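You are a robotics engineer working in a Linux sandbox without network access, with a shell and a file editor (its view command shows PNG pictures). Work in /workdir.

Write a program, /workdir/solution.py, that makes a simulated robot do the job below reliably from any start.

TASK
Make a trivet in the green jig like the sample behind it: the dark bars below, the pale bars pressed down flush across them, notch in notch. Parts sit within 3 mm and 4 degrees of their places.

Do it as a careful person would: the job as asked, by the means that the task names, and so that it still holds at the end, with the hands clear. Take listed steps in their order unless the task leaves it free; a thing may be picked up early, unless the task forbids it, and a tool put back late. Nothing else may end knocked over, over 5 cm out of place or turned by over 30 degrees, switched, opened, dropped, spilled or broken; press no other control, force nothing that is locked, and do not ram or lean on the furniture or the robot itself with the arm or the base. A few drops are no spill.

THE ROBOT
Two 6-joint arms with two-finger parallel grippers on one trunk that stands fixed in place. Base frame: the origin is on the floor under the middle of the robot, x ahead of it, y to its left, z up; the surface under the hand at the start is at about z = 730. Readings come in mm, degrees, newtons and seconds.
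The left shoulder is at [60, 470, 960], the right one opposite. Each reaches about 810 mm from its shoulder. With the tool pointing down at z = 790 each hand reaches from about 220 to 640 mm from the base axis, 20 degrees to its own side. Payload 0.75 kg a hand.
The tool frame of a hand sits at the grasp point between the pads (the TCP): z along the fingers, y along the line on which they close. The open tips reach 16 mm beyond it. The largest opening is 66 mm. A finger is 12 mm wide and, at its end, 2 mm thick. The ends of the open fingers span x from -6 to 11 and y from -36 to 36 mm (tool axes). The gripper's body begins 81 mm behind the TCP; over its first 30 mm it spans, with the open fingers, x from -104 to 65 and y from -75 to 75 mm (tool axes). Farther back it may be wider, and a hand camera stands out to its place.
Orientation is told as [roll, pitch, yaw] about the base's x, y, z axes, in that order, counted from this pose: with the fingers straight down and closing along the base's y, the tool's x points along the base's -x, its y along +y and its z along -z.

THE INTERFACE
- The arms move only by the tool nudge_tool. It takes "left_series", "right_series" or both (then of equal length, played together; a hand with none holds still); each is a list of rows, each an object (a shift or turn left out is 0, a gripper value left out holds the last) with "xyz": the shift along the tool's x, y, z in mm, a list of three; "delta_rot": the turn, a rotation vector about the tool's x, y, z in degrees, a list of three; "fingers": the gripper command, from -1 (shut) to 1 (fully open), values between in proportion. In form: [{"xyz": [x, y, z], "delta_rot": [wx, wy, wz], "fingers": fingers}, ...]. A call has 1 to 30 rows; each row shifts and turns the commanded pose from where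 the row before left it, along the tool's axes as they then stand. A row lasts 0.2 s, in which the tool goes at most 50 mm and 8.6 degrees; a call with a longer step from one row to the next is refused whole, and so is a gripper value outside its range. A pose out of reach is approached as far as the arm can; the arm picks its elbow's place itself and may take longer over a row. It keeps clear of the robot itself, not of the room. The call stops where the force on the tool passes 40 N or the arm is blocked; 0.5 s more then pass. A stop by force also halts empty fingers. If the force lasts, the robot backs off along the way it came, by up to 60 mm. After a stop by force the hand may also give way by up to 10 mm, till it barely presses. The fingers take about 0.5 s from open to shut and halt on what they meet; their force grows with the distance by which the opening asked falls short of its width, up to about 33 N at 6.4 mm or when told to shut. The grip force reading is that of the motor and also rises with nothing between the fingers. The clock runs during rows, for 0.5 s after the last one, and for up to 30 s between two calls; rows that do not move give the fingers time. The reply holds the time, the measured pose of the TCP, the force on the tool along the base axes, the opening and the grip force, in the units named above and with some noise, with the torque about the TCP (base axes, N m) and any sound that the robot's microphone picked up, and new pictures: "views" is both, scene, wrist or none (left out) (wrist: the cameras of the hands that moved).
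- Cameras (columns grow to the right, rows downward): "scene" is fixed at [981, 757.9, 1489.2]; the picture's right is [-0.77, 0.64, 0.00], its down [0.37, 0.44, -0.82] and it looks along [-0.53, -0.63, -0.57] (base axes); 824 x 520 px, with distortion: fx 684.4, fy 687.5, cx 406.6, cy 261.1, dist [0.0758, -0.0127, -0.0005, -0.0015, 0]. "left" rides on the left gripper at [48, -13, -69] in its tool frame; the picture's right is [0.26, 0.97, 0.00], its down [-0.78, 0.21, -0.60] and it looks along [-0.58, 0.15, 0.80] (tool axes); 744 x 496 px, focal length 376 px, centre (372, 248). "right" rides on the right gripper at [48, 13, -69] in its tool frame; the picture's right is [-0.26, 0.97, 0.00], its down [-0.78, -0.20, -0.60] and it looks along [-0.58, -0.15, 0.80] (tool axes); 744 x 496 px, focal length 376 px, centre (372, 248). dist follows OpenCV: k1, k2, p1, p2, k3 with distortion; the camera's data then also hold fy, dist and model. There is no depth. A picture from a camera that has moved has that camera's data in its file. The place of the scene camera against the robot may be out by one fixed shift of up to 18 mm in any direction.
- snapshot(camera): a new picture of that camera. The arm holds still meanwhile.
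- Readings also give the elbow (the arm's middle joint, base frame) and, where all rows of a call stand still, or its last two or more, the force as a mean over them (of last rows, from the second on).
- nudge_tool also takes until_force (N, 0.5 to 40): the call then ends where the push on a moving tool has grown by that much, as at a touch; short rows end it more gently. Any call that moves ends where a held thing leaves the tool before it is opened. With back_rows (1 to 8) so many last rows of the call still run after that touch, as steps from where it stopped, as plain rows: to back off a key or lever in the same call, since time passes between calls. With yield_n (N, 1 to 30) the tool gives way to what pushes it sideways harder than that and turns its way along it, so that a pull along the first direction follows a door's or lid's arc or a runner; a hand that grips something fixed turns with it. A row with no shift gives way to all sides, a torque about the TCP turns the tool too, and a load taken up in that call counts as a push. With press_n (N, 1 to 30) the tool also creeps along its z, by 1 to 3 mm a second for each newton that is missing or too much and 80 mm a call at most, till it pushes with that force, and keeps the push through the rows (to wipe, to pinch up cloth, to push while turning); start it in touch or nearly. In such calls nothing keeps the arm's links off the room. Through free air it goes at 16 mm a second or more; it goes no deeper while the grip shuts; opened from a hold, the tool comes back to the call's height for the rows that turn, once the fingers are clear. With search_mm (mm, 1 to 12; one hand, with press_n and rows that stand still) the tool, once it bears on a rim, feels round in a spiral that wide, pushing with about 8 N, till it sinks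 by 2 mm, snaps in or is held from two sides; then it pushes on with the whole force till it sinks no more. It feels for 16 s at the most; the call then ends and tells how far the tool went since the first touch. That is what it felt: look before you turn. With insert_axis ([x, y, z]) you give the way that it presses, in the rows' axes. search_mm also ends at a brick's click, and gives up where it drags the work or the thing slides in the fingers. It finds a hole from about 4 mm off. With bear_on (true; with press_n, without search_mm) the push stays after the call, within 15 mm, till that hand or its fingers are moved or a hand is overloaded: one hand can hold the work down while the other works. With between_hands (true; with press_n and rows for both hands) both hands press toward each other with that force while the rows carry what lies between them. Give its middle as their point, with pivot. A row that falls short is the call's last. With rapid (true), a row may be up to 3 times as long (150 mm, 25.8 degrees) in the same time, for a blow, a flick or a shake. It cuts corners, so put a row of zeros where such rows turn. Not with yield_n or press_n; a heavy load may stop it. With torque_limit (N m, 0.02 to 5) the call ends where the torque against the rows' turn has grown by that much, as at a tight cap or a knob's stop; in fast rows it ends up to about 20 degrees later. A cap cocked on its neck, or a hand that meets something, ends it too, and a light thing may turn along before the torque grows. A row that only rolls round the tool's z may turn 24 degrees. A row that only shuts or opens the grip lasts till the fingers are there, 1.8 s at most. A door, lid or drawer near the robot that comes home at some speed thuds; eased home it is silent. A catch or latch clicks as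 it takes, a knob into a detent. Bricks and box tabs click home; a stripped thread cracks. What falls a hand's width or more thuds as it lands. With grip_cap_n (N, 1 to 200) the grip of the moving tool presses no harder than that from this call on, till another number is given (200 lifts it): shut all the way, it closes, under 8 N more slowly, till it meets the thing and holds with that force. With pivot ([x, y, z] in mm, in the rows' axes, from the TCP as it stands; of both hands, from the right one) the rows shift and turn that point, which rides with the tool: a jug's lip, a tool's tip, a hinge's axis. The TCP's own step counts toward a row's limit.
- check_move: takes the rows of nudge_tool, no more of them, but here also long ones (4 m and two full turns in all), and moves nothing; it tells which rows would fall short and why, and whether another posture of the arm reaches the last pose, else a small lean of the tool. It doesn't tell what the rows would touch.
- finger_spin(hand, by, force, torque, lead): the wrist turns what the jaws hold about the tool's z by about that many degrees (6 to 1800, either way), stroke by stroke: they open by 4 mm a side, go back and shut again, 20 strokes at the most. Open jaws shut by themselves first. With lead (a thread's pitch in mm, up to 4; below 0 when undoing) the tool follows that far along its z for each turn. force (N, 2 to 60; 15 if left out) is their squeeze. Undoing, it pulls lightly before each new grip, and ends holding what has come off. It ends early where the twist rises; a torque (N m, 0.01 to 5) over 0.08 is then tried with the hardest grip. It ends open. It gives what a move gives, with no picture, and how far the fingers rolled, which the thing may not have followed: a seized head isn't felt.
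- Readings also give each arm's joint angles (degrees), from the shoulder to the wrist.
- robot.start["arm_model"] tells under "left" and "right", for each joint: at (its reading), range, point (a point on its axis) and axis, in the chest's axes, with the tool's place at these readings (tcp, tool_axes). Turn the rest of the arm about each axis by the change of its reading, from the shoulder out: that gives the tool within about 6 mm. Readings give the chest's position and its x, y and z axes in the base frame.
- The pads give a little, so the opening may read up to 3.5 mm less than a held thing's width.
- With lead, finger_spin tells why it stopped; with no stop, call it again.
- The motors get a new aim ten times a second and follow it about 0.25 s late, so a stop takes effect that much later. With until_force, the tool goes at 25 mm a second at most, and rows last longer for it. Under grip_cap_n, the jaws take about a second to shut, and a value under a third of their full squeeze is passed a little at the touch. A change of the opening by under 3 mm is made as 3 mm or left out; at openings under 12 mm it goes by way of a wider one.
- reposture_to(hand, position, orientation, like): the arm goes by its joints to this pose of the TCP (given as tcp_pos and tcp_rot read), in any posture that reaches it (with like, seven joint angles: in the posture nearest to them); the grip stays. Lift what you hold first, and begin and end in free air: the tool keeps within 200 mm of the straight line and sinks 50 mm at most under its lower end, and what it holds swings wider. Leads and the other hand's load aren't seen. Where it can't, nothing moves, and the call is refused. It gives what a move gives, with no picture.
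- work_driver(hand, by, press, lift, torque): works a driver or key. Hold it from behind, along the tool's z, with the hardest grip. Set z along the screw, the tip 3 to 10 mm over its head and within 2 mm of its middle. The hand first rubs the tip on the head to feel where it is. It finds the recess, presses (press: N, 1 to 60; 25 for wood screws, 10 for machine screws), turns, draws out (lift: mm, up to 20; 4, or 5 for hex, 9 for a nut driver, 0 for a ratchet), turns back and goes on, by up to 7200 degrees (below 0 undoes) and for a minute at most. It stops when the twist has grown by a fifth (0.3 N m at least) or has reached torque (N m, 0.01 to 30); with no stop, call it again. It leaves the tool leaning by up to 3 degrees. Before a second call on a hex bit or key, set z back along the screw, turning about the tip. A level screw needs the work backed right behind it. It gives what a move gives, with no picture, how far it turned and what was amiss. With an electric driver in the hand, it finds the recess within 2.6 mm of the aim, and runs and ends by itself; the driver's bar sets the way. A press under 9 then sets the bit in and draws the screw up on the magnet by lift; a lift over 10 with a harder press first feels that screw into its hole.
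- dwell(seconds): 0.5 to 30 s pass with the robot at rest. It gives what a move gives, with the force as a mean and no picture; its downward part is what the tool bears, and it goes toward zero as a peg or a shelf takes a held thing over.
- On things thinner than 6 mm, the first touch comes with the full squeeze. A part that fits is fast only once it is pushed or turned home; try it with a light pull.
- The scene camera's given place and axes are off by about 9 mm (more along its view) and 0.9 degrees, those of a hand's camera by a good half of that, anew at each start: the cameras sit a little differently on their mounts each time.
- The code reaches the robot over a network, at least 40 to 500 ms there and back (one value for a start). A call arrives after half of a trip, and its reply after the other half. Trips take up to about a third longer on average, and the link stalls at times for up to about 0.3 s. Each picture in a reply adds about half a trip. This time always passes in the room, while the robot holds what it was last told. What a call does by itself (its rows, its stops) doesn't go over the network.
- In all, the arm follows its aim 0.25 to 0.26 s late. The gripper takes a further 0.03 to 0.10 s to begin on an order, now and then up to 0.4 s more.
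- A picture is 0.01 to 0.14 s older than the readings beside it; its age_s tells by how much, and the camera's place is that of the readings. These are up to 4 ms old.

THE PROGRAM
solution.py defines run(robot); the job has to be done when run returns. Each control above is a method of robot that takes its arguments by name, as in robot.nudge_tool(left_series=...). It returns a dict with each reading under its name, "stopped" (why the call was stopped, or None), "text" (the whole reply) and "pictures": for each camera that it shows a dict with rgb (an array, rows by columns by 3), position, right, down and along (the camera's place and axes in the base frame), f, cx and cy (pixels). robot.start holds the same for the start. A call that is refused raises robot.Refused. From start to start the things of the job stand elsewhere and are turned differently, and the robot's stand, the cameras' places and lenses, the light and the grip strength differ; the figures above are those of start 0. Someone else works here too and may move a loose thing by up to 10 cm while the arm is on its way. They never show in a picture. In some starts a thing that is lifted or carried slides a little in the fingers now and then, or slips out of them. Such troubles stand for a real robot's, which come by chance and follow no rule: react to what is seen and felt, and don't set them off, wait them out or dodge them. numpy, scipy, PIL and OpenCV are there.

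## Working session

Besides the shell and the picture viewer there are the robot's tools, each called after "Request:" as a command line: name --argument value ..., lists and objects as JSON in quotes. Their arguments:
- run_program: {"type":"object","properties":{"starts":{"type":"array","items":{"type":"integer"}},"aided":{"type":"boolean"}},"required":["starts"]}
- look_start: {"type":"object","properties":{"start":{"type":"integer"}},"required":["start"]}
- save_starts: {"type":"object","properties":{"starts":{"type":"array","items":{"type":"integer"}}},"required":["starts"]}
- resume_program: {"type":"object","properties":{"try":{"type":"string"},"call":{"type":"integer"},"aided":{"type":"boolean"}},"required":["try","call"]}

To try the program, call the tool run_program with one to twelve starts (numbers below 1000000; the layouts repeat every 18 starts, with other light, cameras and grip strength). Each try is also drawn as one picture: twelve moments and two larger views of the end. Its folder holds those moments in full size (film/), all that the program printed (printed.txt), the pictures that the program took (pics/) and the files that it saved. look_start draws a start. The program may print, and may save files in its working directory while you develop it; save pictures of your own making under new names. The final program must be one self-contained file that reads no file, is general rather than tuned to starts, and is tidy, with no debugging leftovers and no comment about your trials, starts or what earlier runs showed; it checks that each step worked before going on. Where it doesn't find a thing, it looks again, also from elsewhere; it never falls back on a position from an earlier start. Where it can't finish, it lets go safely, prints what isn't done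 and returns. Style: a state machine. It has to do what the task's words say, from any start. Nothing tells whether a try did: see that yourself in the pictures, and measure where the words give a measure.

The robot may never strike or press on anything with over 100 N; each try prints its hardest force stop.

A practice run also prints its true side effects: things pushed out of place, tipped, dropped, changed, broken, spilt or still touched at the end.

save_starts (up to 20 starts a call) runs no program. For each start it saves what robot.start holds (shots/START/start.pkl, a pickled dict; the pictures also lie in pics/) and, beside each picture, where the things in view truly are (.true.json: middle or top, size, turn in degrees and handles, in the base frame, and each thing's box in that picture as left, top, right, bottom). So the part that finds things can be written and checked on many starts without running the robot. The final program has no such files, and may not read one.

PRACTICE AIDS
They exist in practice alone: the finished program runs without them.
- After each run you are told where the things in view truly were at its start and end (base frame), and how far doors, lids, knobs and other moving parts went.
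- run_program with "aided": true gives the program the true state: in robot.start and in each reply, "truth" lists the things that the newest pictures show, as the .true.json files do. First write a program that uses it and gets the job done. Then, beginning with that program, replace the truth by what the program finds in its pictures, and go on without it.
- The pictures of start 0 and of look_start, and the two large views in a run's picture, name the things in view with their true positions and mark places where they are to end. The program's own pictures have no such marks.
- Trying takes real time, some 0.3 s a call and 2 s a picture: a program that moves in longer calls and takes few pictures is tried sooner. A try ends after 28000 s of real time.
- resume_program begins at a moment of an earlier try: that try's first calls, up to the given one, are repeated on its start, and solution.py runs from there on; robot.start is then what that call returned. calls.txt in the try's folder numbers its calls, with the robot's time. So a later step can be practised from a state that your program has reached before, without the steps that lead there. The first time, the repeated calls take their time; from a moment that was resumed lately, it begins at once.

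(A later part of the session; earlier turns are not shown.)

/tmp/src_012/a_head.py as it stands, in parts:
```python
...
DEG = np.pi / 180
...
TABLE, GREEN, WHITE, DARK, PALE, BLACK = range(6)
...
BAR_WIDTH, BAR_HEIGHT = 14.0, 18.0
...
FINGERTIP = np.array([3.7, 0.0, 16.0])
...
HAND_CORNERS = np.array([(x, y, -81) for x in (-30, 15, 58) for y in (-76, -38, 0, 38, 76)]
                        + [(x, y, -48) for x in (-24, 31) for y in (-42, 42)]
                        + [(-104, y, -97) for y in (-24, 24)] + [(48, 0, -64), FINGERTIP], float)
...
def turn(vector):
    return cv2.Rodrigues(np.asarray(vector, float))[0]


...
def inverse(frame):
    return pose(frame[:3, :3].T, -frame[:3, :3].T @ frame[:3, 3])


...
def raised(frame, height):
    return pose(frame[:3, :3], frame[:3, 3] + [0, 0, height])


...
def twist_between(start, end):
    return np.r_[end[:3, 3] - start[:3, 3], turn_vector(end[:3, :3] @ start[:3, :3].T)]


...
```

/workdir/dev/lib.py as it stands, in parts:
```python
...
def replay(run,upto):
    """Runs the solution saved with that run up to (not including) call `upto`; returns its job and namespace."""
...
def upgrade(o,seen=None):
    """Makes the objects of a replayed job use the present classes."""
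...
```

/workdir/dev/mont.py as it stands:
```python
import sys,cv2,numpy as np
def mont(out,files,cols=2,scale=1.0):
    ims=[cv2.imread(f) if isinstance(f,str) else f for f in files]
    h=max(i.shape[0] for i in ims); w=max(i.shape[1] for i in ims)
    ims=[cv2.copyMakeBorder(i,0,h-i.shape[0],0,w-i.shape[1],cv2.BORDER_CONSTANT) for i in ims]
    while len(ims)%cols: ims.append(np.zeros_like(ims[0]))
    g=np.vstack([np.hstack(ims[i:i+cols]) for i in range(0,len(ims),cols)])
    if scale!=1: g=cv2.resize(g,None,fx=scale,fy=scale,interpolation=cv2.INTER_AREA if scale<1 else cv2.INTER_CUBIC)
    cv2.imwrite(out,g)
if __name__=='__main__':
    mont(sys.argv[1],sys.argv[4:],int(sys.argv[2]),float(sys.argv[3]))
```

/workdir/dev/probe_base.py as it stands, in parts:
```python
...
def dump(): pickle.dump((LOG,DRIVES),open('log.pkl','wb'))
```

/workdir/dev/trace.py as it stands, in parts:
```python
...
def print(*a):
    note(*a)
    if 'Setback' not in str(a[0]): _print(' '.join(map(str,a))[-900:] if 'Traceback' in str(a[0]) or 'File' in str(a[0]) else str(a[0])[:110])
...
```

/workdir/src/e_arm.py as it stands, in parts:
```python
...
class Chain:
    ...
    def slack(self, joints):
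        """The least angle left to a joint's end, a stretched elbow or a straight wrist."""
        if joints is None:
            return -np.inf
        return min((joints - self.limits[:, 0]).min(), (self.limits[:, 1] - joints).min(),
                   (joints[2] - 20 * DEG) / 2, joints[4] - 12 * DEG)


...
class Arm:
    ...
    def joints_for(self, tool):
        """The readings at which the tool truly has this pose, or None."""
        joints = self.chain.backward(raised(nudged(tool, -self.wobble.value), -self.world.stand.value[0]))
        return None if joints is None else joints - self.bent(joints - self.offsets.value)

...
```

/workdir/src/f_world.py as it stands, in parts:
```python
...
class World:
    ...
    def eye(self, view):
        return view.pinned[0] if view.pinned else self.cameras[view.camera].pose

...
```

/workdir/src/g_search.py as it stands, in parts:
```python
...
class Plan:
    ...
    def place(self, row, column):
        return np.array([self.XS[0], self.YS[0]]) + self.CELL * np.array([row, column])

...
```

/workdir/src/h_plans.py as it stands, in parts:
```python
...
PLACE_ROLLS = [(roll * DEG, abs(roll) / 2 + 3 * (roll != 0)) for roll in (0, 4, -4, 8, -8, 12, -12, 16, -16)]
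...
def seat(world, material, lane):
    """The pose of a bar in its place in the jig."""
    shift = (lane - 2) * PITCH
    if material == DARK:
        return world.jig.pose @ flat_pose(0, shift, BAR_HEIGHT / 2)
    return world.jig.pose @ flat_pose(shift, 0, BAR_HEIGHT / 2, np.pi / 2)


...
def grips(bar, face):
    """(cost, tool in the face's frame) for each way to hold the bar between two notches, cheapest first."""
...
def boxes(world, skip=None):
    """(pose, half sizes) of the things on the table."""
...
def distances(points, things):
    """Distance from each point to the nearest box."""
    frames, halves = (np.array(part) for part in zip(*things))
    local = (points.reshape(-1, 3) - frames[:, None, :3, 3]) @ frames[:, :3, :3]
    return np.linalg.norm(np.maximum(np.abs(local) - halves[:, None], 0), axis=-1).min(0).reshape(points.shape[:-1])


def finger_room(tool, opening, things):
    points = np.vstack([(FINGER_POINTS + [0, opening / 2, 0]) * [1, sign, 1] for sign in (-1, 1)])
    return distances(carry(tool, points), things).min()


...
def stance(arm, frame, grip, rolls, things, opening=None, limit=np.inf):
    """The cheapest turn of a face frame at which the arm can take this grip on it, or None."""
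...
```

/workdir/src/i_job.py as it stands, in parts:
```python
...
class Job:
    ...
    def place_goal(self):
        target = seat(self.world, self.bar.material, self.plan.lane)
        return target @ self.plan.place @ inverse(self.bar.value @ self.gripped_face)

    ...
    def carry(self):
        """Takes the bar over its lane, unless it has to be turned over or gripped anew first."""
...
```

```bash
cd /workdir; cat dev/lib.py dev/snap.py; cat dev/dbg.py; cat dev/trace.py
```

```text
import glob,pickle,json,sys,time
sys.path.insert(0,'/workdir/dev')
for _f in sorted(glob.glob('/workdir/src/[a-z]_*.py')): exec(compile(open(_f).read(),_f,'exec'),globals())
exec(open('/workdir/dev/dbg.py').read(),globals())
from mont import mont
np.set_printoptions(suppress=True,linewidth=200,precision=2)
JIGS=[(420,-90),(470,-90),(520,60),(470,-40),(420,-140),(470,-140),(470,-40),(470,-40),(420,10),(470,-90),(420,10),(520,-40),(520,-40),(420,10),(470,-40),(470,-40),(520,-40),(520,10)]
class Fake:
    def __init__(s,start): s.start=start
def load_start(s): return pickle.load(open(f'/workdir/shots/{s}/start.pkl','rb'))
def truth_bars(s):
    t=json.load(open(f'/workdir/shots/{s}/pics/000_scene.true.json'))['things']
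    return [th for th in t if 'bar' in th['name']]
ORDER=[2,1,3,0,4,7,6,8,5,9]
def put_truth(w,s,sig=2):
    for i,th in zip(ORDER,truth_bars(s)):
        T=flat_pose(*th['centre'],th['yaw']*DEG)
        w.put(w.bars[i],T,np.array([sig,sig,0,0,0,sig*DEG]))
def load_log(run):
    d='/workdir/runs/'+run if '_' in str(run) else glob.glob(f'/workdir/runs/{int(run):03d}_*')[0]; LOG,DR=pickle.load(open(d+'/log.pkl','rb'))
    for n,k,r in LOG:
        for p in r.get('pictures',{}).values():
            if p['rgb'].ndim<3: p['rgb']=cv2.imdecode(p['rgb'],1)
    return LOG,DR
class Replay:
    class Refused(Exception): pass
    def __init__(s,LOG): s.LOG=LOG; s.i=0; s.start=LOG[0][2]
    def __getattr__(s,n):
        def f(**k):
            s.i+=1; assert s.LOG[s.i][0]==n,(s.i,n,s.LOG[s.i][0]); return s.LOG[s.i][2]
        return f

class Halt(Exception): pass
def replay(run,upto):
    """Runs the solution saved with that run up to (not including) call `upto`; returns its job and namespace."""
    LOG,_=load_log(run); src=open(f'/workdir/runs/{run}/solution.py').read().split('def draw(w,view')[0]
    import types; m=types.ModuleType('old'); sys.modules['old']=m; exec(src,m.__dict__)
    class R(Replay):
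        def __getattr__(s,n):
            f=Replay.__getattr__(s,n)
            def g(**k):
                if s.i+1>=upto: raise Halt
                return f(**k)
            return g
    j=m.Job(R(LOG))
    try: j.run()
    except Halt: pass
    return j,m,LOG
def upgrade(o,seen=None):
    """Makes the objects of a replayed job use the present classes."""
    seen=set() if seen is None else seen
    if id(o) in seen: return
    seen.add(id(o))
    if type(o).__module__=='old' and hasattr(o,'__dict__') and not isinstance(o,tuple):
        if type(o).__name__ in globals(): o.__class__=globals()[type(o).__name__]
        for v in list(o.__dict__.values()): upgrade(v,seen)
    elif isinstance(o,dict):
        for v in o.values(): upgrade(v,seen)
    elif isinstance(o,(list,tuple)):
        for v in o: upgrade(v,seen)
"""Snapshots of (world, bar, widths) before each follow() of a replayed run, for trying new code on."""
from lib import *
import types, multiprocessing as mp, os
def work(a):
    run,upto=a
    LOG,_=load_log(run); src=open(f'/workdir/runs/{run}/solution.py').read().split('def draw(w,view')[0]
    m=types.ModuleType('old'); sys.modules['old']=m; exec(src,m.__dict__); m.print=lambda *a:None
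    out=[]; R=Replay(LOG); f=m.World.follow
    def g(self,view,bar,widths):
        if R.i>upto: raise Halt
        out.append(dict(i=R.i,cam=view.camera,bar=self.bars.index(bar),widths=widths,saved=self.belief.saved(),arms={s:(a.joints,a.opening) for s,a in self.arms.items()},
            bars=[(b.known,b.arm and b.arm.side,b.lane) for b in self.bars],sample=self.sample.known))
        r=f(self,view,bar,widths); out[-1].update(r=r,after=bar.value.copy(),after_pose=bar.pose.copy()); return r
    m.World.follow=g
    try: m.Job(R).run()
    except Halt: pass
    pickle.dump(out,open(f'/tmp/sn_{run}.pkl','wb')); return run,len(out)
def cases(run):
    LOG,_=load_log(run); w=World(Fake(LOG[0][2])); w.jig.known=True; done=0
    for s in pickle.load(open(f'/tmp/sn_{run}.pkl','rb')):
        for n,k,r in LOG[done+1:s['i']]:
            for c in r.get('pictures',{}):
                if len(w.tints[c])<5: w.view(c,r)
        done=s['i']; w.belief.restore(s['saved']); w.sample.known=s['sample']
        for side,(j,o) in s['arms'].items(): w.arms[side].joints,w.arms[side].opening=j,o
        for b,(k,a,l) in zip(w.bars,s['bars']): b.known,b.arm,b.lane=k,a and w.arms[a],l
        i=max(i for i in range(s['i']+1) if s['cam'] in LOG[i][2].get('pictures',{}))
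        yield s,w,w.view(s['cam'],LOG[i][2]),w.bars[s['bar']]
if __name__=='__main__':
    with mp.Pool(2) as p:
        for r in p.imap_unordered(work,[(a.split(':')[0],int(a.split(':')[1])) for a in sys.argv[1:]]): print(r,flush=True)
def draw(w,view,scale=1):
    im=cv2.resize(view.rgb[:,:,::-1].astype(np.uint8),None,fx=scale,fy=scale,interpolation=cv2.INTER_CUBIC)
    o,c,_=w.outline(view); off,q=o.seek(3)
    uv=(view.pixels(o.points[:,:2]/o.points[:,2:])+0.5)*scale-0.5
    for p,d,c in zip(uv,off,q):
        cv2.circle(im,tuple(int(x) for x in p*16),14,(255,0,255) if c==0 else (0,255,0) if abs(d)<1.3 else (0,0,255),-1,cv2.LINE_AA,4)
    return im
def nm(o): return getattr(o,'name',None) and o.name[0]+o.name[5:8] or getattr(o,'side','jig')
def sup(w,view): return ' '.join(f'{nm(o)}:{a}/{b}' for o,(a,b) in sorted(support(w,view).items(),key=lambda t:nm(t[0])))
TRACE=[]
def colstats(w,v):
    things,own=w.things(v.camera)
    g=np.stack(np.meshgrid(np.arange(-1,1,2/v.focal),np.arange(-.66,.66,2/v.focal)),-1)
    m,d,i=cast_rays(g.reshape(-1,2),things); m=m.reshape(g.shape[:2]); col=v.colours(g); sh=v.shows(g)
    near=cv2.dilate(np.isin(m,(DARK,PALE)).astype(np.uint8),np.ones((9,9)))>0
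    line=''
    for k,n in ((TABLE,'T'),(PALE,'P'),(DARK,'D'),(GREEN,'G'),(WHITE,'W'),(BLACK,'B')):
        mk=(cv2.erode((m==k).astype(np.uint8),np.ones((3,3)))>0)&sh
        if k==TABLE: mk&=near
        c=col[mk]; o=np.argsort(c[:,1]); c=c[o]
        if len(c)>30: line+=' '+n+'|'.join(','.join(map(str,np.median(c[int(len(c)*a):int(len(c)*b)],0).astype(int))) for a,b in ((0,.15),(.4,.6),(.85,1)))+' %.2f'%likeness(c)[:,k].mean()
    return line

def support(w, view, owners=None):
    outline, carriers, _ = w.outline(view, owners)
    offset, quality = outline.seek(3)
    met = (quality > 0) & (np.abs(offset) < 1.3)
    return {owner: (int(met[carriers == owner].sum()), int((carriers == owner).sum())) for owner in set(carriers)}

# ---- dev tracing
import pickle,time,traceback
np.set_printoptions(suppress=True,linewidth=200,precision=1)
LOG=[]; DRIVES=[]; NP=[0]; KEEP=[True]; J=[None]; LINES=[]
_print=print
def note(*a): LINES.append(' '.join(str(x) for x in a))
class Rec:
    def __init__(s,r): s.r=r; s.start=r.start; s.Refused=r.Refused; LOG.append(('start',{},r.start))
    def __getattr__(s,n):
        def f(**k):
            rep=getattr(s.r,n)(**k); LOG.append((n,k,rep))
            if rep.get('stopped') or 'sound' in rep.get('text','') or 'heard' in rep.get('text',''): note('   !call',len(LOG)-1,rep.get('stopped'),[l for l in rep['text'].split('\n') if 'sound' in l or 'heard' in l])
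            return rep
        return f
def _wrap(cls,name,after):
    f=getattr(cls,name)
    def g(self,*a,**k):
        pre=after(self,None,a,k,True)
        try: r=f(self,*a,**k)
        except Stopped as e:
            note('   stopped in',name,e); raise
        after(self,(pre,r),a,k,False); return r
    setattr(cls,name,g)
def _drive(self,r,a,k,pre):
    if pre: return self.joints
    DRIVES.append((self.side,r[0],a[0],a[1] if len(a)>1 else False,self.aim,self.joints,self.droop.copy(),k.get('learn',True)))
_wrap(Arm,'drive',_drive)
def _force(arm): return np.array([r for _,_,r in LOG if arm.side+'_contact_force' in r][-1][arm.side+'_contact_force'])
ST=[None]
def _fine(tag):
    def f(self,r,a,k,pre):
        j=J[0]
        if pre or j.plan is None or j.bar is None: return
        if j.bar.arm is self and j.plan.lane is not None:
            g=j.place_goal(); e=carry(self.tool,carry(j.bar.value,j.bar.ends))-carry(g,carry(j.bar.value,j.bar.ends)); e=e@seat(j.world,j.bar.material,j.plan.lane)[:3,:3]
            note('    ',tag,'#%d'%(len(LOG)-1),'along %.1f across %.1f/%.1f h %.1f/%.1f'%(e[:,0].mean(),e[0,1],e[1,1],e[0,2],e[1,2]),*(['F',_force(self),a[2]] if tag=='push' else []))
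        elif j.bar.arm is self: note('    ',tag,'#%d'%(len(LOG)-1),'z ends',carry(j.bar.pose,j.bar.ends)[:,2],_force(self))
        elif ST[0] in('approach','grasp'): note('    ',tag,'#%d'%(len(LOG)-1),j.miss(j.pick_goal(),FINGERTIP)@face_frame(j.bar.pose)[:3,:3])
        elif ST[0]=='hand_over': note('    ',tag,'#%d'%(len(LOG)-1),'tip on bar',carry(inverse(j.bar.pose)@self.tool,FINGERTIP),_force(self))
        else: note('    ',tag,'#%d'%(len(LOG)-1),carry(self.tool,FINGERTIP),_force(self))
    return f
for _n in ('hover','creep','push'): _wrap(Arm,_n,_fine(_n))
def shot(w,v,tag):
    NP[0]+=1; cv2.imwrite(f'v{NP[0]:03d}_{tag}.jpg',draw(w,v)); return NP[0]
def _refit(self,r,a,k,pre):
    v,b=a[0][-1],a[1]
    if pre: return b.value.copy(),self.arms[v.camera].tool if v.camera in self.arms else None
    d=twist_between(r[0][0],b.value)
    note('   fit v%d'%shot(self,v,ST[0]),ST[0],'n=%d'%len(a[2]),'%.2f'%r[1],'' if r[1] else '(%.2f)'%self.agreement(a[0],b),'bar',d[:3],d[3:]/DEG,*(['tool',twist_between(r[0][1],self.arms[v.camera].tool)[:3],'op',self.arms[v.camera].opening] if r[0][1] is not None else []))
_wrap(World,'refit',_refit)
def _press_on(self,r,a,k,pre):
    if not pre: note('   press_on',self.arm.side,'lean %.0f'%np.degrees(np.arccos(-self.arm.tool[2,2])),nm(self.bar),'force',a[1],'h %.1f'%r[1])
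_wrap(Job,'press_on',_press_on)
def _rpy(T): return Rotation.from_matrix(T[:3,:3]).as_euler('xyz',degrees=True).round()
def _examine(self,r,a,k,pre):
    if pre: note('   examine',nm(a[0]),'at',a[1][:3,3],_rpy(a[1]))
    else: note('   examined',r[1],a[0].pose[:3,3],_rpy(a[0].pose))
_wrap(Job,'examine',_examine)
_fb=find_bars
def find_bars(w,v):
    k=[b for b in w.bars if not b.known]; _fb(w,v)
    note('   find v%d'%shot(w,v,'find'),v.camera,[(nm(b),b.pose[:3,3].round().tolist()) for b in k if b.known])
_ef=ends_fit
def ends_fit(w,v,b):
    r=_ef(w,v,b)
    if not r: note('   ends do not fit',(wood_at_ends(w,v,b).ravel()*100).round())
    return r
_mt=meeting
def meeting(w,b,f,t):
    r=_mt(w,b,f,t)
    if r: note('   meeting cost %.1f'%r.cost,'giver',r.tool[:3,3],'taker tip',carry(r.face@r.grip,FINGERTIP),'giver tip',carry(inverse(b.value),FINGERTIP))
    return r
def _state(name):
    def f(self,r,a,k,pre):
        if pre: ST[0]=name; return
        w=self.world; T=self.plan
        if name=='survey': note('jig',w.jig.pose[:3,3],'t',LOG[-1][2].get('clock'))
        if name=='choose' and T and r[1] is State.APPROACH:
            tilt=np.degrees(np.arctan2(-T.grip[0,2],-T.grip[2,2])); off=carry(T.grip,FINGERTIP)[0]; ro=lambda X: None if X is None else round(np.degrees(np.arcsin(X[2,1])))
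            note('#%d t=%.0f'%(len(LOG)-1,LOG[-1][2].get('clock',0)),T.arm.side,T.bar.name,T.bar.pose[:3,3],'->',T.lane if T.spot is None else T.spot[:2,3],f'cost {T.cost:.1f} tilt {tilt:.0f} off {off:.0f} roll {ro(T.pick)} lean {ro(T.place)}')
        elif name=='inspect':
            b=self.bar; note('   inspect',np.round(misfit(w,b,b.lane),1) if b.lane is not None else ('table',b.known),'->',r[1].name)
        elif name=='verify':
            note('   verify v%d'%shot(w,self.arm.view,'verify'),[(nm(b),np.round(misfit(w,b,b.lane),1).tolist()) for b in w.bars if b.lane is not None],[nm(b) for b in self.faults],'->',r[1].name)
            for a_ in w.arms.values(): note('   calib',a_.offsets.value/DEG,a_.sag.value/DEG,a_.droop/DEG,w.stand.value)
        elif name in ('recover','search','press','finish','hand_over','lay_down'): note('  ',name,'#%d'%(len(LOG)-1),'->',r[1].name)
    return f
for _s in State:
    if hasattr(Job,_s.name.lower()): _wrap(Job,_s.name.lower(),_state(_s.name.lower()))
def print(*a):
    note(*a)
    if 'Setback' not in str(a[0]): _print(' '.join(map(str,a))[-900:] if 'Traceback' in str(a[0]) or 'File' in str(a[0]) else str(a[0])[:110])
def run(robot):
    t=time.time()
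    try:
        J[0]=Job(Rec(robot)); J[0].run()
    except Exception: print(traceback.format_exc()[-900:])
    finally:
        _print('setbacks',sum('Setback' in l for l in LINES),'calls',len(LOG),'clock',[r.get('clock') for _,_,r in LOG if 'clock' in r][-1],'real %.0f'%(time.time()-t),'cpu %.0f'%time.process_time())
        open('trace.txt','w').write('\n'.join(LINES)+'\n')
        for n,k,r in LOG:
            for p in r.get('pictures',{}).values(): p['rgb']=cv2.imencode('.png',p['rgb'])[1]
        pickle.dump((LOG,DRIVES),open('log.pkl','wb'))
```

```bash
cd /workdir; cat > dev/q1.py <<'EOF'
from lib import *
j,m,LOG=replay('014_start107',385)
pickle.dump(None,open('/tmp/x','wb'))
upgrade(j)
w=j.world; bar=j.bar; arm=j.arm
things=boxes(w); goal=j.place_goal()
print('held',bar.arm and bar.arm.side, j.plan.lane, j.plan.cost)
ideal=seat(w,bar.material,4)@j.plan.place@j.plan.grip
print('goal',goal[:3,3],ideal[:3,3],twist_between(ideal,goal)[3:]/DEG)
for g in (ideal,goal):
    print('slack',arm.chain.slack(arm.joints_for(g))/DEG,arm.joints_for(g) is not None and arm.joints_for(g)/DEG,'finger',finger_room(raised(g,3),BAR_WIDTH+4,things),'hand',distances(carry(g,HAND_CORNERS[:-1]),things).min())
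print('depth',BAR_HEIGHT/2-carry(inverse(bar.value),FINGERTIP)[2])
print(arm.chain.limits/DEG)
for a in w.arms.values():
    for cost,grip in grips(bar,np.eye(4)):
        s=stance(a,seat(w,PALE,4),grip,PLACE_ROLLS,things)
        if s: print(a.side,'tilt %.0f off %.0f'%(np.degrees(np.arctan2(-grip[0,2],-grip[2,2])),carry(grip,FINGERTIP)[0]),'cost %.1f + %.1f'%(cost,s.cost),'lean %.0f'%np.degrees(np.arcsin(s.turn[2,1])),'finger %.1f'%finger_room(raised(seat(w,PALE,4)@s.turn@grip,3),BAR_WIDTH+4,things),'slack %.1f'%(a.chain.slack(a.joints_for(seat(w,PALE,4)@s.turn@grip))/DEG))
EOF
dev/py dev/q1.py
```

```text
held left 4 13.310836870614
goal [593.92  65.67 764.95] [593.73  66.26 765.87] [-0.2   0.   -0.04]
slack 4.539094966547721 [ 29.53  65.46  43.8   31.36  49.12 100.64] finger 0.0 hand 27.515779716698614
slack 4.315187149202136 [ 29.51  65.68  43.61  31.65  49.07 100.42] finger 0.0 hand 26.302621193854847
depth 6.304151942694013
[[-175.  175.]
 [-104.   70.]
 [   2.  178.]
 [-175.  175.]
 [-105.  126.]
 [-175.  175.]]
left tilt 32 off 14 cost 2.4 + 13.7 lean -16 finger 1.0 slack 1.3
left tilt 24 off 50 cost 3.0 + 11.1 lean -16 finger 0.2 slack 5.9
left tilt 39 off 12 cost 3.4 + 13.1 lean -16 finger 0.0 slack 2.2
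left tilt -24 off -51 cost 3.5 + 11.1 lean 16 finger 1.1 slack 5.4
left tilt 32 off 49 cost 3.9 + 9.4 lean -12 finger 0.0 slack 4.5
left tilt 39 off 47 cost 4.9 + 9.1 lean -12 finger 0.0 slack 4.9
left tilt -32 off -50 cost 5.0 + 9.5 lean 12 finger 0.5 slack 4.3
right tilt 24 off 50 cost 3.0 + 11.8 lean 16 finger 0.8 slack 4.0
right tilt -24 off -51 cost 3.5 + 12.2 lean -16 finger 1.8 slack 3.3
right tilt 32 off 49 cost 3.9 + 10.4 lean 12 finger 0.0 slack 3.1
right tilt 39 off 47 cost 4.9 + 9.9 lean 12 finger 0.0 slack 3.8
right tilt -32 off -50 cost 5.0 + 10.6 lean -12 finger 1.2 slack 2.8
```

```bash
cd /workdir; for s in 119 120 117; do echo == $s; grep -E "^#|Setback|examined" runs/014_start$s/trace.txt | cut -c1-170; done
```

```text
== 119
#12 t=49 left dark 124 mm bar [419.9 174.7 739. ] -> 4 cost 0.8 tilt -14 off -17 roll 0 lean 0
#46 t=100 left dark 190 mm bar [552.8 263.6 739. ] -> 3 cost 1.8 tilt 24 off 14 roll 0 lean 0
#80 t=151 right dark 124 mm bar [354.1 194.5 739. ] -> 0 cost 4.7 tilt 32 off 49 roll 0 lean 0
#113 t=211 left dark 218 mm bar [614.6 171.5 739. ] -> 2 cost 4.8 tilt 32 off 50 roll 0 lean 0
#145 t=266 left dark 190 mm bar [577.2 101.9 739. ] -> [348. -36.] cost 5.3 tilt -14 off -17 roll 0 lean 0
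#162 t=297 right dark 190 mm bar [348.2 -36.1 739. ] -> 1 cost 0.5 tilt 14 off -23 roll 0 lean 0
#193 t=349 right pale 124 mm bar [ 357.8 -239.9  739. ] -> 0 cost 0.1 tilt -0 off -20 roll 0 lean 0
#222 t=391 right pale 190 mm bar [ 529.1 -333.9  739. ] -> 1 cost 0.5 tilt 14 off -22 roll 0 lean 0
#256 t=440 right pale 218 mm bar [ 610.9 -247.6  739. ] -> 2 cost 0.9 tilt 14 off 16 roll 0 lean 0
#291 t=501 right pale 190 mm bar [ 577.7 -192.3  739. ] -> 3 cost 3.2 tilt 24 off 53 roll 0 lean 0
   examined True [ 637.1 -190.8  738.4] [ 0. -0.  2.]
#298 t=529 right pale 190 mm bar [ 637.2 -190.5  739. ] -> 3 cost 3.6 tilt -24 off -54 roll 0 lean 0
#332 t=583 right pale 124 mm bar [ 401.  -290.5  739. ] -> 4 cost 11.0 tilt 32 off 49 roll 0 lean 8
Setback in INSERT: the bar has moved in the fingers
   examined True [ 455.5 -323.5  737.6] [0. 0. 0.]
#356 t=648 right pale 124 mm bar [ 455.5 -322.6  739. ] -> 4 cost 11.0 tilt 32 off 49 roll 0 lean 8
#373 t=679 right pale 124 mm bar [ 455.4 -321.4  739. ] -> 4 cost 11.0 tilt 32 off 49 roll 0 lean 8
#390 t=710 right pale 124 mm bar [ 433.9 -300.3  739. ] -> 4 cost 11.0 tilt 32 off 49 roll 0 lean 8
#407 t=741 right pale 124 mm bar [ 455.2 -323.4  739. ] -> 4 cost 11.0 tilt 32 off 49 roll 0 lean 8
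== 120
#12 t=52 left dark 124 mm bar [349.3 197.8 739. ] -> 4 cost 0.9 tilt 14 off 15 roll 0 lean 0
#43 t=98 left dark 190 mm bar [592.2 114.2 739. ] -> 3 cost 2.6 tilt 32 off 12 roll 0 lean 0
#74 t=142 left dark 124 mm bar [452.5 220.5 739. ] -> [348.   0.] cost 4.1 tilt -0 off -20 roll 0 lean 0
#92 t=169 right dark 124 mm bar [348.7   2.3 739. ] -> 0 cost 0.1 tilt -0 off -20 roll 0 lean 0
#125 t=222 left dark 190 mm bar [586.8 189.6 739. ] -> [348.  24.] cost 4.7 tilt -0 off -20 roll 0 lean 0
#142 t=254 right dark 190 mm bar [347.8  28.9 739. ] -> 1 cost 0.6 tilt 14 off -23 roll 0 lean 0
#176 t=312 left dark 218 mm bar [616.8 154.  739. ] -> [348.  36.] cost 5.5 tilt -14 off -17 roll 0 lean 0
#193 t=346 right dark 218 mm bar [346.9  39.3 739. ] -> 2 cost 0.8 tilt -14 off -17 roll 0 lean 0
#226 t=398 right pale 124 mm bar [ 352.8 -178.4  739. ] -> 0 cost 0.1 tilt -0 off -20 roll 0 lean 0
#257 t=442 right pale 190 mm bar [ 602.8 -328.2  739. ] -> 1 cost 0.5 tilt -0 off 18 roll 0 lean 0
#288 t=489 right pale 218 mm bar [ 626.9 -251.7  739. ] -> 2 cost 1.0 tilt 14 off 16 roll 0 lean 0
#324 t=550 right pale 190 mm bar [ 584.9 -188.1  739. ] -> 3 cost 3.2 tilt 24 off 53 roll 0 lean 0
#358 t=616 right pale 124 mm bar [ 437.7 -287.2  739. ] -> 4 cost 10.8 tilt 24 off 50 roll 0 lean 8
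== 117
#12 t=56 right dark 124 mm bar [295.8 122.8 739. ] -> 0 cost 1.0 tilt 14 off 15 roll 0 lean 0
#42 t=109 right dark 124 mm bar [353.5 110.5 739. ] -> 4 cost 1.4 tilt -14 off -17 roll -8 lean 0
#73 t=158 left dark 190 mm bar [525.6 199.2 739. ] -> 3 cost 3.8 tilt 24 off 52 roll 0 lean 0
#107 t=222 left dark 218 mm bar [497.2 114.6 739. ] -> [300.  12.] cost 4.1 tilt -0 off -20 roll 0 lean 0
#124 t=254 right dark 218 mm bar [300.8  14.4 739. ] -> 2 cost 0.1 tilt -0 off -20 roll 0 lean 0
#157 t=308 left dark 190 mm bar [486.3  75.  739. ] -> [300.  12.] cost 4.1 tilt -0 off -20 roll 0 lean 0
#174 t=340 right dark 190 mm bar [300.1  15.7 739. ] -> 1 cost 0.1 tilt -0 off -20 roll 0 lean 0
#205 t=392 right pale 190 mm bar [ 500.3 -374.4  739. ] -> 1 cost 0.1 tilt -0 off -20 roll 0 lean 0
#234 t=436 right pale 218 mm bar [ 488.4 -295.7  739. ] -> 2 cost 0.1 tilt -0 off -20 roll 0 lean 0
#266 t=484 right pale 190 mm bar [ 563.2 -235.   739. ] -> 3 cost 0.1 tilt -0 off -20 roll 0 lean 0
#304 t=540 right pale 124 mm bar [ 298.8 -246.8  739. ] -> 0 cost 0.1 tilt -0 off -20 roll 0 lean 0
#336 t=587 right pale 124 mm bar [ 348.7 -305.7  739. ] -> 4 cost 0.8 tilt -14 off -17 roll 0 lean 0
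```

```bash
cd /workdir; awk '/^#212/,0' runs/014_start112/trace.txt | cut -c1-200 | grep -vE "^     (hover|creep|push) #[0-9]+ \[" | head -150
```

```text
#212 t=487 right pale 124 mm bar [ 469.6 -398.9  739. ] -> 0 cost 0.0 tilt -0 off -20 roll 0 lean 0
   fit v72 approach n=2 0.84  bar [0.6 0.  0. ] [-0.   0.   0.1] tool [-0.1  0.2  1. ] op 50.4
   fit v73 approach n=2 0.82  bar [-0.  0.  0.] [ 0.  0. -0.] tool [-0.3 -0.3  0.5] op 50.4
   fit v74 carry n=3 0.96  bar [-0.2 -0.5  0.7] [ 2.5 -0.8  0.1] tool [-0.1  0.1  0.7] op 13.3
   fit v75 insert n=3 0.94  bar [ 0.3  0.1 -1. ] [0.7 0.8 0.1] tool [ 0.2  0.2 -0.6] op 13.3
     hover #221 along 1.6 across -2.5/-1.2 h 45.4/51.1
   fit v76 insert n=3 0.86  bar [ 0.   0.  -0.3] [0.1 0.3 0. ] tool [ 0.  -0.1  0. ] op 13.3
     hover #222 along 0.2 across 1.9/1.8 h 28.1/31.2
   fit v77 insert n=3 0.85  bar [ 0.   0.  -0.1] [0.  0.1 0. ] tool [ 0.   0.4 -0.6] op 13.3
     creep #223 along 0.1 across 0.6/0.0 h 26.5/29.5
     creep #224 along -0.6 across 0.9/-0.3 h 18.5/20.3
     creep #225 along -0.6 across 0.3/-0.8 h 13.7/14.9
     creep #226 along -0.0 across -0.1/-1.2 h 9.3/9.3
     push #227 along 0.5 across -0.7/-1.0 h 8.7/8.9 F [-1.4 -0.1 18.2] 5
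     creep #228 along 2.0 across -1.3/-0.3 h 12.6/14.3
     creep #229 along 1.8 across -1.2/-0.6 h 13.0/14.8
     creep #230 along -1.1 across 0.2/0.5 h 13.3/14.8
     creep #231 along -1.6 across -0.1/0.2 h 8.8/9.3
     push #232 along -1.2 across -0.4/-0.1 h 8.6/9.0 F [-7.7 -6.8 16.2] 5
     creep #233 along -1.0 across -0.6/-0.2 h 8.9/9.1
     creep #234 along -0.7 across -0.9/-0.1 h 8.9/9.2
     creep #235 along -0.4 across -1.0/-0.2 h 9.0/9.3
     creep #236 along 1.2 across -1.2/-0.4 h 9.0/9.4
     push #237 along 1.3 across -1.4/-0.6 h 8.9/9.3 F [-3.4 -3.1 16. ] 5
     creep #238 along 0.1 across -1.0/0.1 h 14.4/15.7
     creep #239 along -0.2 across 0.2/0.5 h 14.4/15.8
     creep #240 along -0.4 across 0.4/0.7 h 14.5/16.0
     creep #241 along -2.1 across 0.4/0.8 h 9.4/9.5
     push #242 along -2.1 across 0.1/0.6 h 8.9/9.5 F [-2.5 -1.3 15.5] 5
     push #243 along -2.2 across -0.0/0.6 h 8.2/8.7 F [-1.  -0.8 20.7] 10
   stopped in push_in the bar did not go down
Setback in PUSH_IN: the bar did not go down
   recover #244 -> CARRY
   fit v78 carry n=3 0.58  bar [ 0. -0. -0.] [ 0.1 -0.   0. ] tool [ 0.   0.4 -0.1] op 13.3
   fit v79 carry n=47 0.79  bar [39.3  0.2 -0.4] [ 0.1 -0.7  0.2] tool [0. 0. 0.] op 13.3
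   fit v80 insert n=3 0.76  bar [ 0.1 -0.  -0. ] [-0.   0.2  0. ] tool [ 0.2 -0.2 -0.2] op 13.3
     hover #246 along 1.5 across -0.1/0.3 h 45.1/50.7
   fit v81 insert n=3 0.68  bar [-0.1 -0.  -0.1] [-0.   0.2  0. ] tool [ 0.1  0.1 -0.1] op 13.3
   fit v82 insert n=47 0.85  bar [40.1  0.4 -0.4] [0.  0.4 0. ] tool [ 0. -0. -0.] op 13.3
     hover #247 along -3.3 across 1.9/1.4 h 29.6/32.4
   fit v83 insert n=3 0.81  bar [ 0.1 -0.  -0.1] [-0.   0.3  0. ] tool [ 0.2  0.4 -0.2] op 13.3
     creep #248 along -1.9 across 1.5/1.2 h 26.0/27.5
     creep #249 along -0.2 across 1.6/1.0 h 20.2/21.5
     creep #250 along -0.0 across 0.0/-0.3 h 14.3/14.4
     creep #251 along -0.1 across -0.2/-1.3 h 9.0/8.6
     push #252 along 3.5 across -0.8/-1.2 h 3.8/5.9 F [-0.1 -0.3  8. ] 5
     push #253 along 4.0 across -0.3/-1.3 h 2.4/5.2 F [-2.9 -4.4 15.8] 10
     push #254 along 4.3 across -0.5/-1.3 h 4.1/6.6 F [-3.6 -3.8 -1.3] 0
   fit v84 inspect n=2 0.62  bar [-0.1 -0.1  6. ] [ 1.2 -0.1 -0.2] tool [-0.5 -0.3 -0.8] op 65.9
   inspect ('table', False) -> CHOOSE
   find v85 right []
   examine p124 at [ 313.  -402.7  739. ] [ 0.  0. 85.]
   fit v86 search n=18 0.94  bar [-2.8  4.  -0.2] [ 0.2 -0.3  1.7] tool [0. 0. 0.] op 65.9
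   fit v87 search n=12 0.94  bar [-0.  0.  0.] [-0.  -0.3  0. ] tool [0. 0. 0.] op 65.9
   examined True [ 310.2 -398.7  738.8] [-0. -0. 87.]
   search #260 -> CHOOSE
#260 t=583 right pale 190 mm bar [ 436.8 -402.5  739. ] -> 1 cost 0.0 tilt -0 off -20 roll 0 lean 0
   fit v88 approach n=2 0.00 (0.00) bar [0. 0. 0.] [0. 0. 0.] tool [0. 0. 0.] op 49.9
   find v89 right []
   find v90 right []
   find v91 right []
   find v92 right []
   find v93 scene []
   find v94 right []
   find v95 right []
   find v96 right []
   find v97 right []
   find v98 right []
   find v99 right []
   find v100 right []
   find v101 right []
   find v102 right []
   find v103 right []
   find v104 right []
   find v105 left []
   find v106 left []
   examine p190 at [337.6 -90.1 769. ] [ 0.  0. 92.]
   fit v107 search n=18 0.94  bar [  9.7   0.5 -10.4] [-7.1  0.5 -2.5] tool [0. 0. 0.] op 65.9
   fit v108 search n=12 0.94  bar [ 0.  0. -0.] [-0.   0.6 -0.1] tool [0. 0. 0.] op 65.9
   examined True [347.3 -89.5 758.6] [ 1.  7. 90.]
   search #286 -> CHOOSE
#286 t=705 right pale 190 mm bar [347.3 -89.5 758.6] -> 1 cost 1.6 tilt -0 off -58 roll 0 lean 0
   fit v109 approach n=2 0.97  bar [-0.1 -0.   0. ] [0.  0.6 0. ] tool [ 0.  -0.1 -0.5] op 49.9
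   fit v110 approach n=2 0.94  bar [-0. -0.  0.] [ 0.  -0.1 -0. ] tool [ 0.3  0.1 -0.3] op 49.9
   fit v111 carry n=3 0.81  bar [ 0.1 -0.8 -0.4] [ 0.8 -0.2  0.8] tool [0.1 0.1 0.2] op 13.0
   fit v112 insert n=2 0.68  bar [ 0.   0.  -0.1] [ 0. -0. -0.] tool [-0.3  0.1 -0.3] op 13.0
     hover #296 along -0.5 across 0.1/0.9 h 41.7/49.7
   fit v113 insert n=2 0.53  bar [-0.  0. -0.] [ 0.  0. -0.] tool [-0.1  0.2 -0.2] op 13.0
     hover #297 along -1.9 across 1.3/1.3 h 31.3/35.9
   fit v114 insert n=2 0.64  bar [ 0.   0.  -0.1] [ 0. -0. -0.] tool [-0.   0.1 -0.2] op 13.0
     creep #298 along -0.5 across 0.9/0.6 h 25.7/29.7
     creep #299 along -1.2 across 0.8/0.3 h 19.5/21.7
     creep #300 along 0.3 across -0.8/0.5 h 12.7/13.7
     creep #301 along 0.1 across -0.7/-0.5 h 7.8/7.5
     push #302 along -0.7 across -0.8/0.1 h 3.2/2.4 F [0.5 4.2 4.9] 5
     push #303 along -1.1 across -0.8/0.8 h 0.7/-1.5 F [2.1 8.  7.3] 10
     push #304 along -0.9 across -0.8/0.8 h 0.8/-1.3 F [-5.  -2.  -2.9] 0
   fit v115 inspect n=2 0.92  bar [ 0.2 -0.3  0.9] [-0.5  0.   0.4] tool [-0.2  0.  -0.5] op 65.9
   inspect [0.8 1.8] -> PRESS
   press_on right lean 0 p190 force 17 h -0.4
   press_on right lean 0 p190 force 17 h 0.4
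   press #319 -> CHOOSE
#319 t=756 right pale 218 mm bar [ 462. -342.  739.] -> 2 cost 0.1 tilt -0 off -20 roll 0 lean 0
   fit v116 approach n=2 0.98  bar [-0.4 -0.1  0. ] [-0.  -0.   0.1] tool [-0.6 -0.   0.6] op 49.8
   fit v117 approach n=2 0.98  bar [-0.3  0.   0. ] [ 0. -0. -0.] tool [-0.1 -0.4 -0.2] op 49.8
   fit v118 carry n=3 0.88  bar [-0.  0.  0.] [ 0.2 -1.  -0. ] tool [-0.2 -0.1  0.5] op 13.0
   fit v119 insert n=3 0.92  bar [-0.   0.  -0.2] [-0.1  0.1  0. ] tool [-0.4  0.5 -0.7] op 13.0
     hover #330 along 1.5 across -0.8/-0.4 h 50.7/42.7
   fit v120 insert n=3 0.66  bar [-0.  -0.  -0.1] [-0.  0.  0.] tool [0.2 0.3 0.1] op 13.0
   fit v121 insert n=47 0.00 (0.66) bar [0. 0. 0.] [0. 0. 0.] tool [0. 0. 0.] op 13.0
     hover #331 along -1.2 across -0.3/-0.2 h 37.4/31.9
   fit v122 insert n=3 0.79  bar [ 0.  -0.  -0.1] [0. 0. 0.] tool [0.1 0.  0.1] op 13.0
     creep #332 along -2.6 across 1.4/1.6 h 25.9/22.9
     creep #333 along -2.2 across 0.7/0.9 h 22.7/20.1
     creep #334 along -0.2 across -0.8/-1.5 h 24.1/20.7
     creep #335 along 0.2 across -0.3/-0.9 h 23.4/19.9
     creep #336 along -0.6 across 1.6/1.1 h 21.8/19.7
     creep #337 along -0.5 across 1.6/1.1 h 12.6/12.1
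     creep #338 along -0.4 across 0.9/0.1 h 6.7/7.4
     push #339 along -0.8 across 0.2/-0.3 h 1.4/2.3 F [3.4 3.  3.2] 5
     push #340 along -0.6 across 0.2/-0.2 h 2.0/3.8 F [-2.1 -0.7 -0.4] 0
   fit v123 inspect n=2 0.90  bar [-0.1 -0.   1.6] [-0.   0.5  0. ] tool [-0.4  0.3 -0.2] op 65.9
   inspect [0.1 1.6] -> PRESS
   press_on right lean 0 p218 force 17 h -0.3
   press_on right lean 1 p218 force 17 h 0.8
   press #354 -> CHOOSE
#354 t=815 right pale 190 mm bar [ 544.3 -283.3  739. ] -> 3 cost 0.1 tilt -0 off -20 roll 0 lean 0
   fit v124 approach n=2 0.98  bar [-0.2 -0.2  0. ] [-0.  -0.   0.2] tool [0.  0.1 1. ] op 49.8
   fit v125 approach n=2 0.92  bar [0. 0. 0.] [-0. -0. -0.] tool [ 0.1 -0.2  0.1] op 49.8
   fit v126 carry n=3 0.89  bar [-0.4  0.  -0.6] [ 1.6  0.1 -0. ] tool [-0.3 -0.2  0.7] op 13.0
   fit v127 insert n=3 0.52  bar [-0.   0.  -0.4] [ 0.2  0.2 -0. ] tool [ 0.1  0.3 -0.4] op 13.0
   fit v128 insert n=47 0.00 (0.52) bar [0. 0. 0.] [0. 0. 0.] tool [0. 0. 0.] op 13.0
     hover #363 along 1.3 across -1.8/-1.2 h 43.5/48.6
   fit v129 insert n=3 0.76  bar [ 0.  -0.  -0.1] [0. 0. 0.] tool [0.1 0.3 0.2] op 13.0
     hover #364 along 0.0 across 0.4/1.1 h 32.5/35.5
   fit v130 insert n=3 0.63  bar [ 0.  0. -0.] [ 0. -0. -0.] tool [ 0.1 -0.1 -0.2] op 13.0
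   fit v131 insert n=47 0.00 (0.63) bar [0. 0. 0.] [0. 0. 0.] tool [0. 0. 0.] op 13.0
     creep #365 along -0.5 across -0.0/0.6 h 27.3/29.5
     creep #366 along -1.2 across 0.6/1.8 h 19.5/20.6
     creep #367 along -0.7 across 0.0/1.2 h 19.4/20.7
     creep #368 along -0.5 across -0.4/0.7 h 15.7/16.8
     push #369 along -1.2 across 0.4/0.9 h 16.9/16.3 F [-6.2 -3.3  1.6] 4
   stopped in insert the bar rests on the rim
Setback in INSERT: the bar rests on the rim
   recover #370 -> CARRY
   fit v132 carry n=3 0.72  bar [-0.  -0.   0.1] [ 0.1 -0.1  0. ] tool [-0.   0.2 -0.2] op 13.0
   fit v133 insert n=3 0.73  bar [-0. -0.  0.] [ 0.  -0.1  0. ] tool [-0.2  0.2 -0.2] op 13.0
     hover #372 along 1.5 across -1.2/-0.1 h 42.7/48.6
   fit v134 insert n=3 0.55  bar [ 0. -0. -0.] [ 0. -0.  0.] tool [ 0.4 -0.2  0.1] op 13.0
   fit v135 insert n=47 0.00 (0.55) bar [0. 0. 0.] [0. 0. 0.] tool [0. 0. 0.] op 13.0
```

```bash
cd /workdir; r=runs/014_start112; dev/py dev/mont.py pics/m.png 2 1 $r/v074* $r/v077* $r/v078* $r/v079* $r/v082* $r/v084*
```

```text
(no output)
```

View /workdir/pics/m.png

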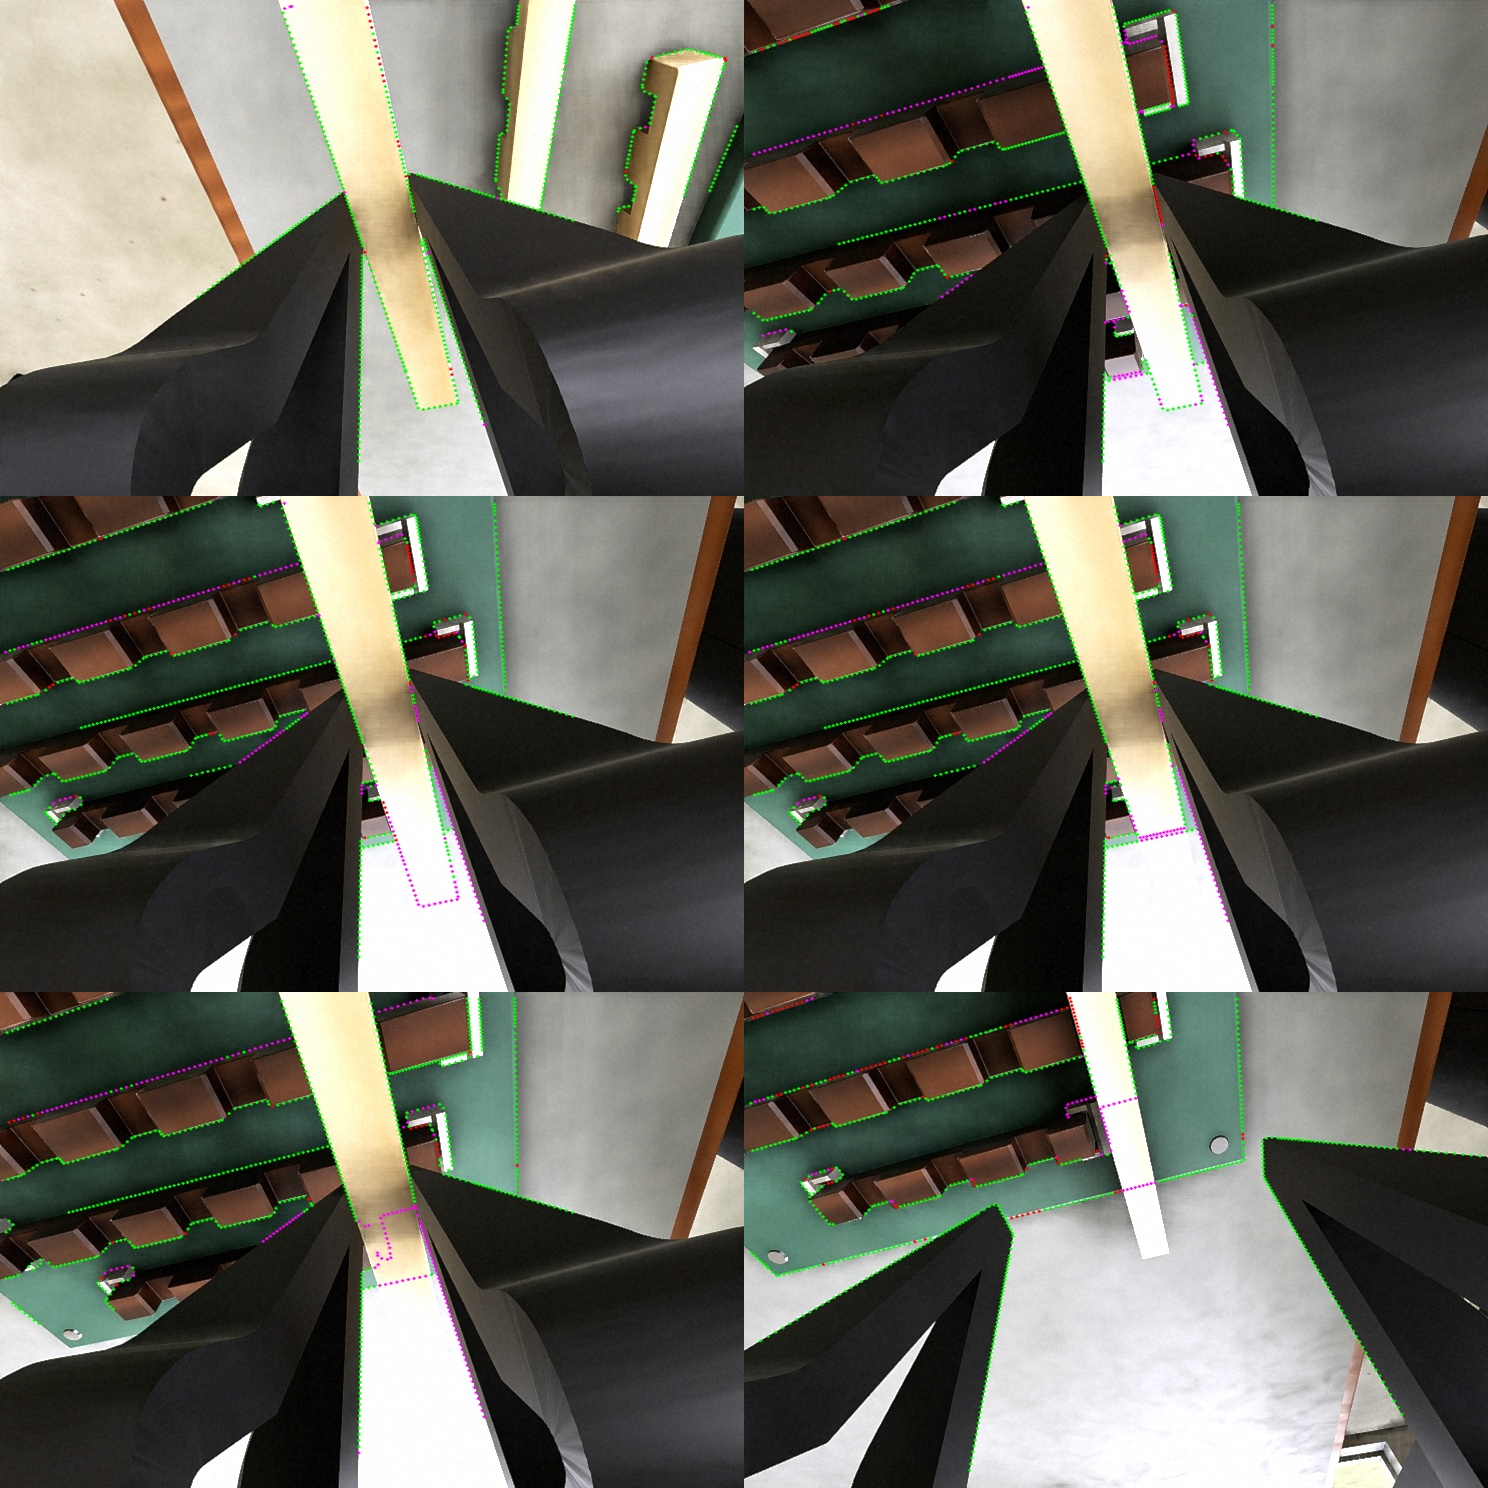

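```bash
cd /workdir; awk '/^#212/{exit} {print}' runs/014_start112/trace.txt | grep -E "^#|find|examine|Setback|jig|ends do" | cut -c1-260
```

```text
   find v1 right [('d124', [246.0, 31.0, 739.0]), ('d190', [546.0, 24.0, 739.0]), ('d190', [545.0, 138.0, 739.0])]
   find v2 right [('p124', [467.0, -396.0, 739.0])]
   find v3 right []
   find v4 right [('p124', [257.0, -295.0, 739.0])]
   find v5 left [('d218', [479.0, 75.0, 739.0]), ('p190', [541.0, -279.0, 739.0])]
   find v6 left []
   find v7 left [('p218', [460.0, -341.0, 739.0])]
   find v8 left [('d124', [320.0, 83.0, 739.0])]
jig [ 420.7 -140.1  742. ] t 52.9
   find v9 scene []
   find v10 right []
   find v11 right []
   find v12 right []
   find v13 right []
   find v14 right []
   find v15 right []
   find v16 right []
   find v17 right []
   find v18 right []
   find v19 right []
   find v20 right []
   find v21 left []
   find v22 left []
   find v23 left []
   examine p190 at [ 432.4 -373.2  751. ] [ 0.  0. 10.]
   examined True [ 436.6 -402.3  738.9] [1. 0. 6.]
#34 t=153 right dark 124 mm bar [322.4  82.7 739. ] -> 0 cost 0.6 tilt 14 off -23 roll 0 lean 0
#64 t=202 right dark 124 mm bar [254.3  28.1 739. ] -> 4 cost 0.7 tilt -0 off -20 roll 8 lean 0
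   find v35 right []
   find v36 right []
   examine d124 at [285.8 116.6 739. ] [ 0.  0. 98.]
   examined True [285.6 113.6 739. ] [-1. -0. 99.]
#72 t=240 right dark 124 mm bar [285.6 113.6 739. ] -> 4 cost 0.8 tilt -14 off -17 roll 0 lean 0
#101 t=292 right dark 190 mm bar [553.5  21.7 739. ] -> 1 cost 3.9 tilt 24 off 52 roll -8 lean 0
#130 t=344 right dark 218 mm bar [485.5  72.  739. ] -> 2 cost 4.6 tilt 14 off 53 roll -15 lean 0
#162 t=399 left dark 190 mm bar [553.2 135.3 739. ] -> [312.  72.] cost 4.2 tilt -0 off -20 roll 0 lean 0
#179 t=433 right dark 190 mm bar [312.7  73.6 739. ] -> 3 cost 0.1 tilt -0 off -20 roll 0 lean 0
```

```bash
cd /workdir; r=runs/014_start112; dev/py dev/mont.py pics/m.png 2 1 $r/v002* $r/v003* $r/v004* $r/v024* $r/v072* $r/v073*; ls $r | sed -n 1,40p | tr '\n' ' '
```

```text
calls.txt film film.png log.pkl pics printed.txt solution.py trace.txt v001_find.jpg v002_find.jpg v003_find.jpg v004_find.jpg v005_find.jpg v006_find.jpg v007_find.jpg v008_find.jpg v009_find.jpg v010_find.jpg v011_find.jpg v012_find.jpg v013_find.jpg v014_find.jpg v015_find.jpg v016_find.jpg v017_find.jpg v018_find.jpg v019_find.jpg v020_find.jpg v021_find.jpg v022_find.jpg v023_find.jpg v024_search.jpg v025_search.jpg v026_approach.jpg v027_approach.jpg v028_carry.jpg v029_insert.jpg v030_insert.jpg v031_insert.jpg v032_inspect.jpg 
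```

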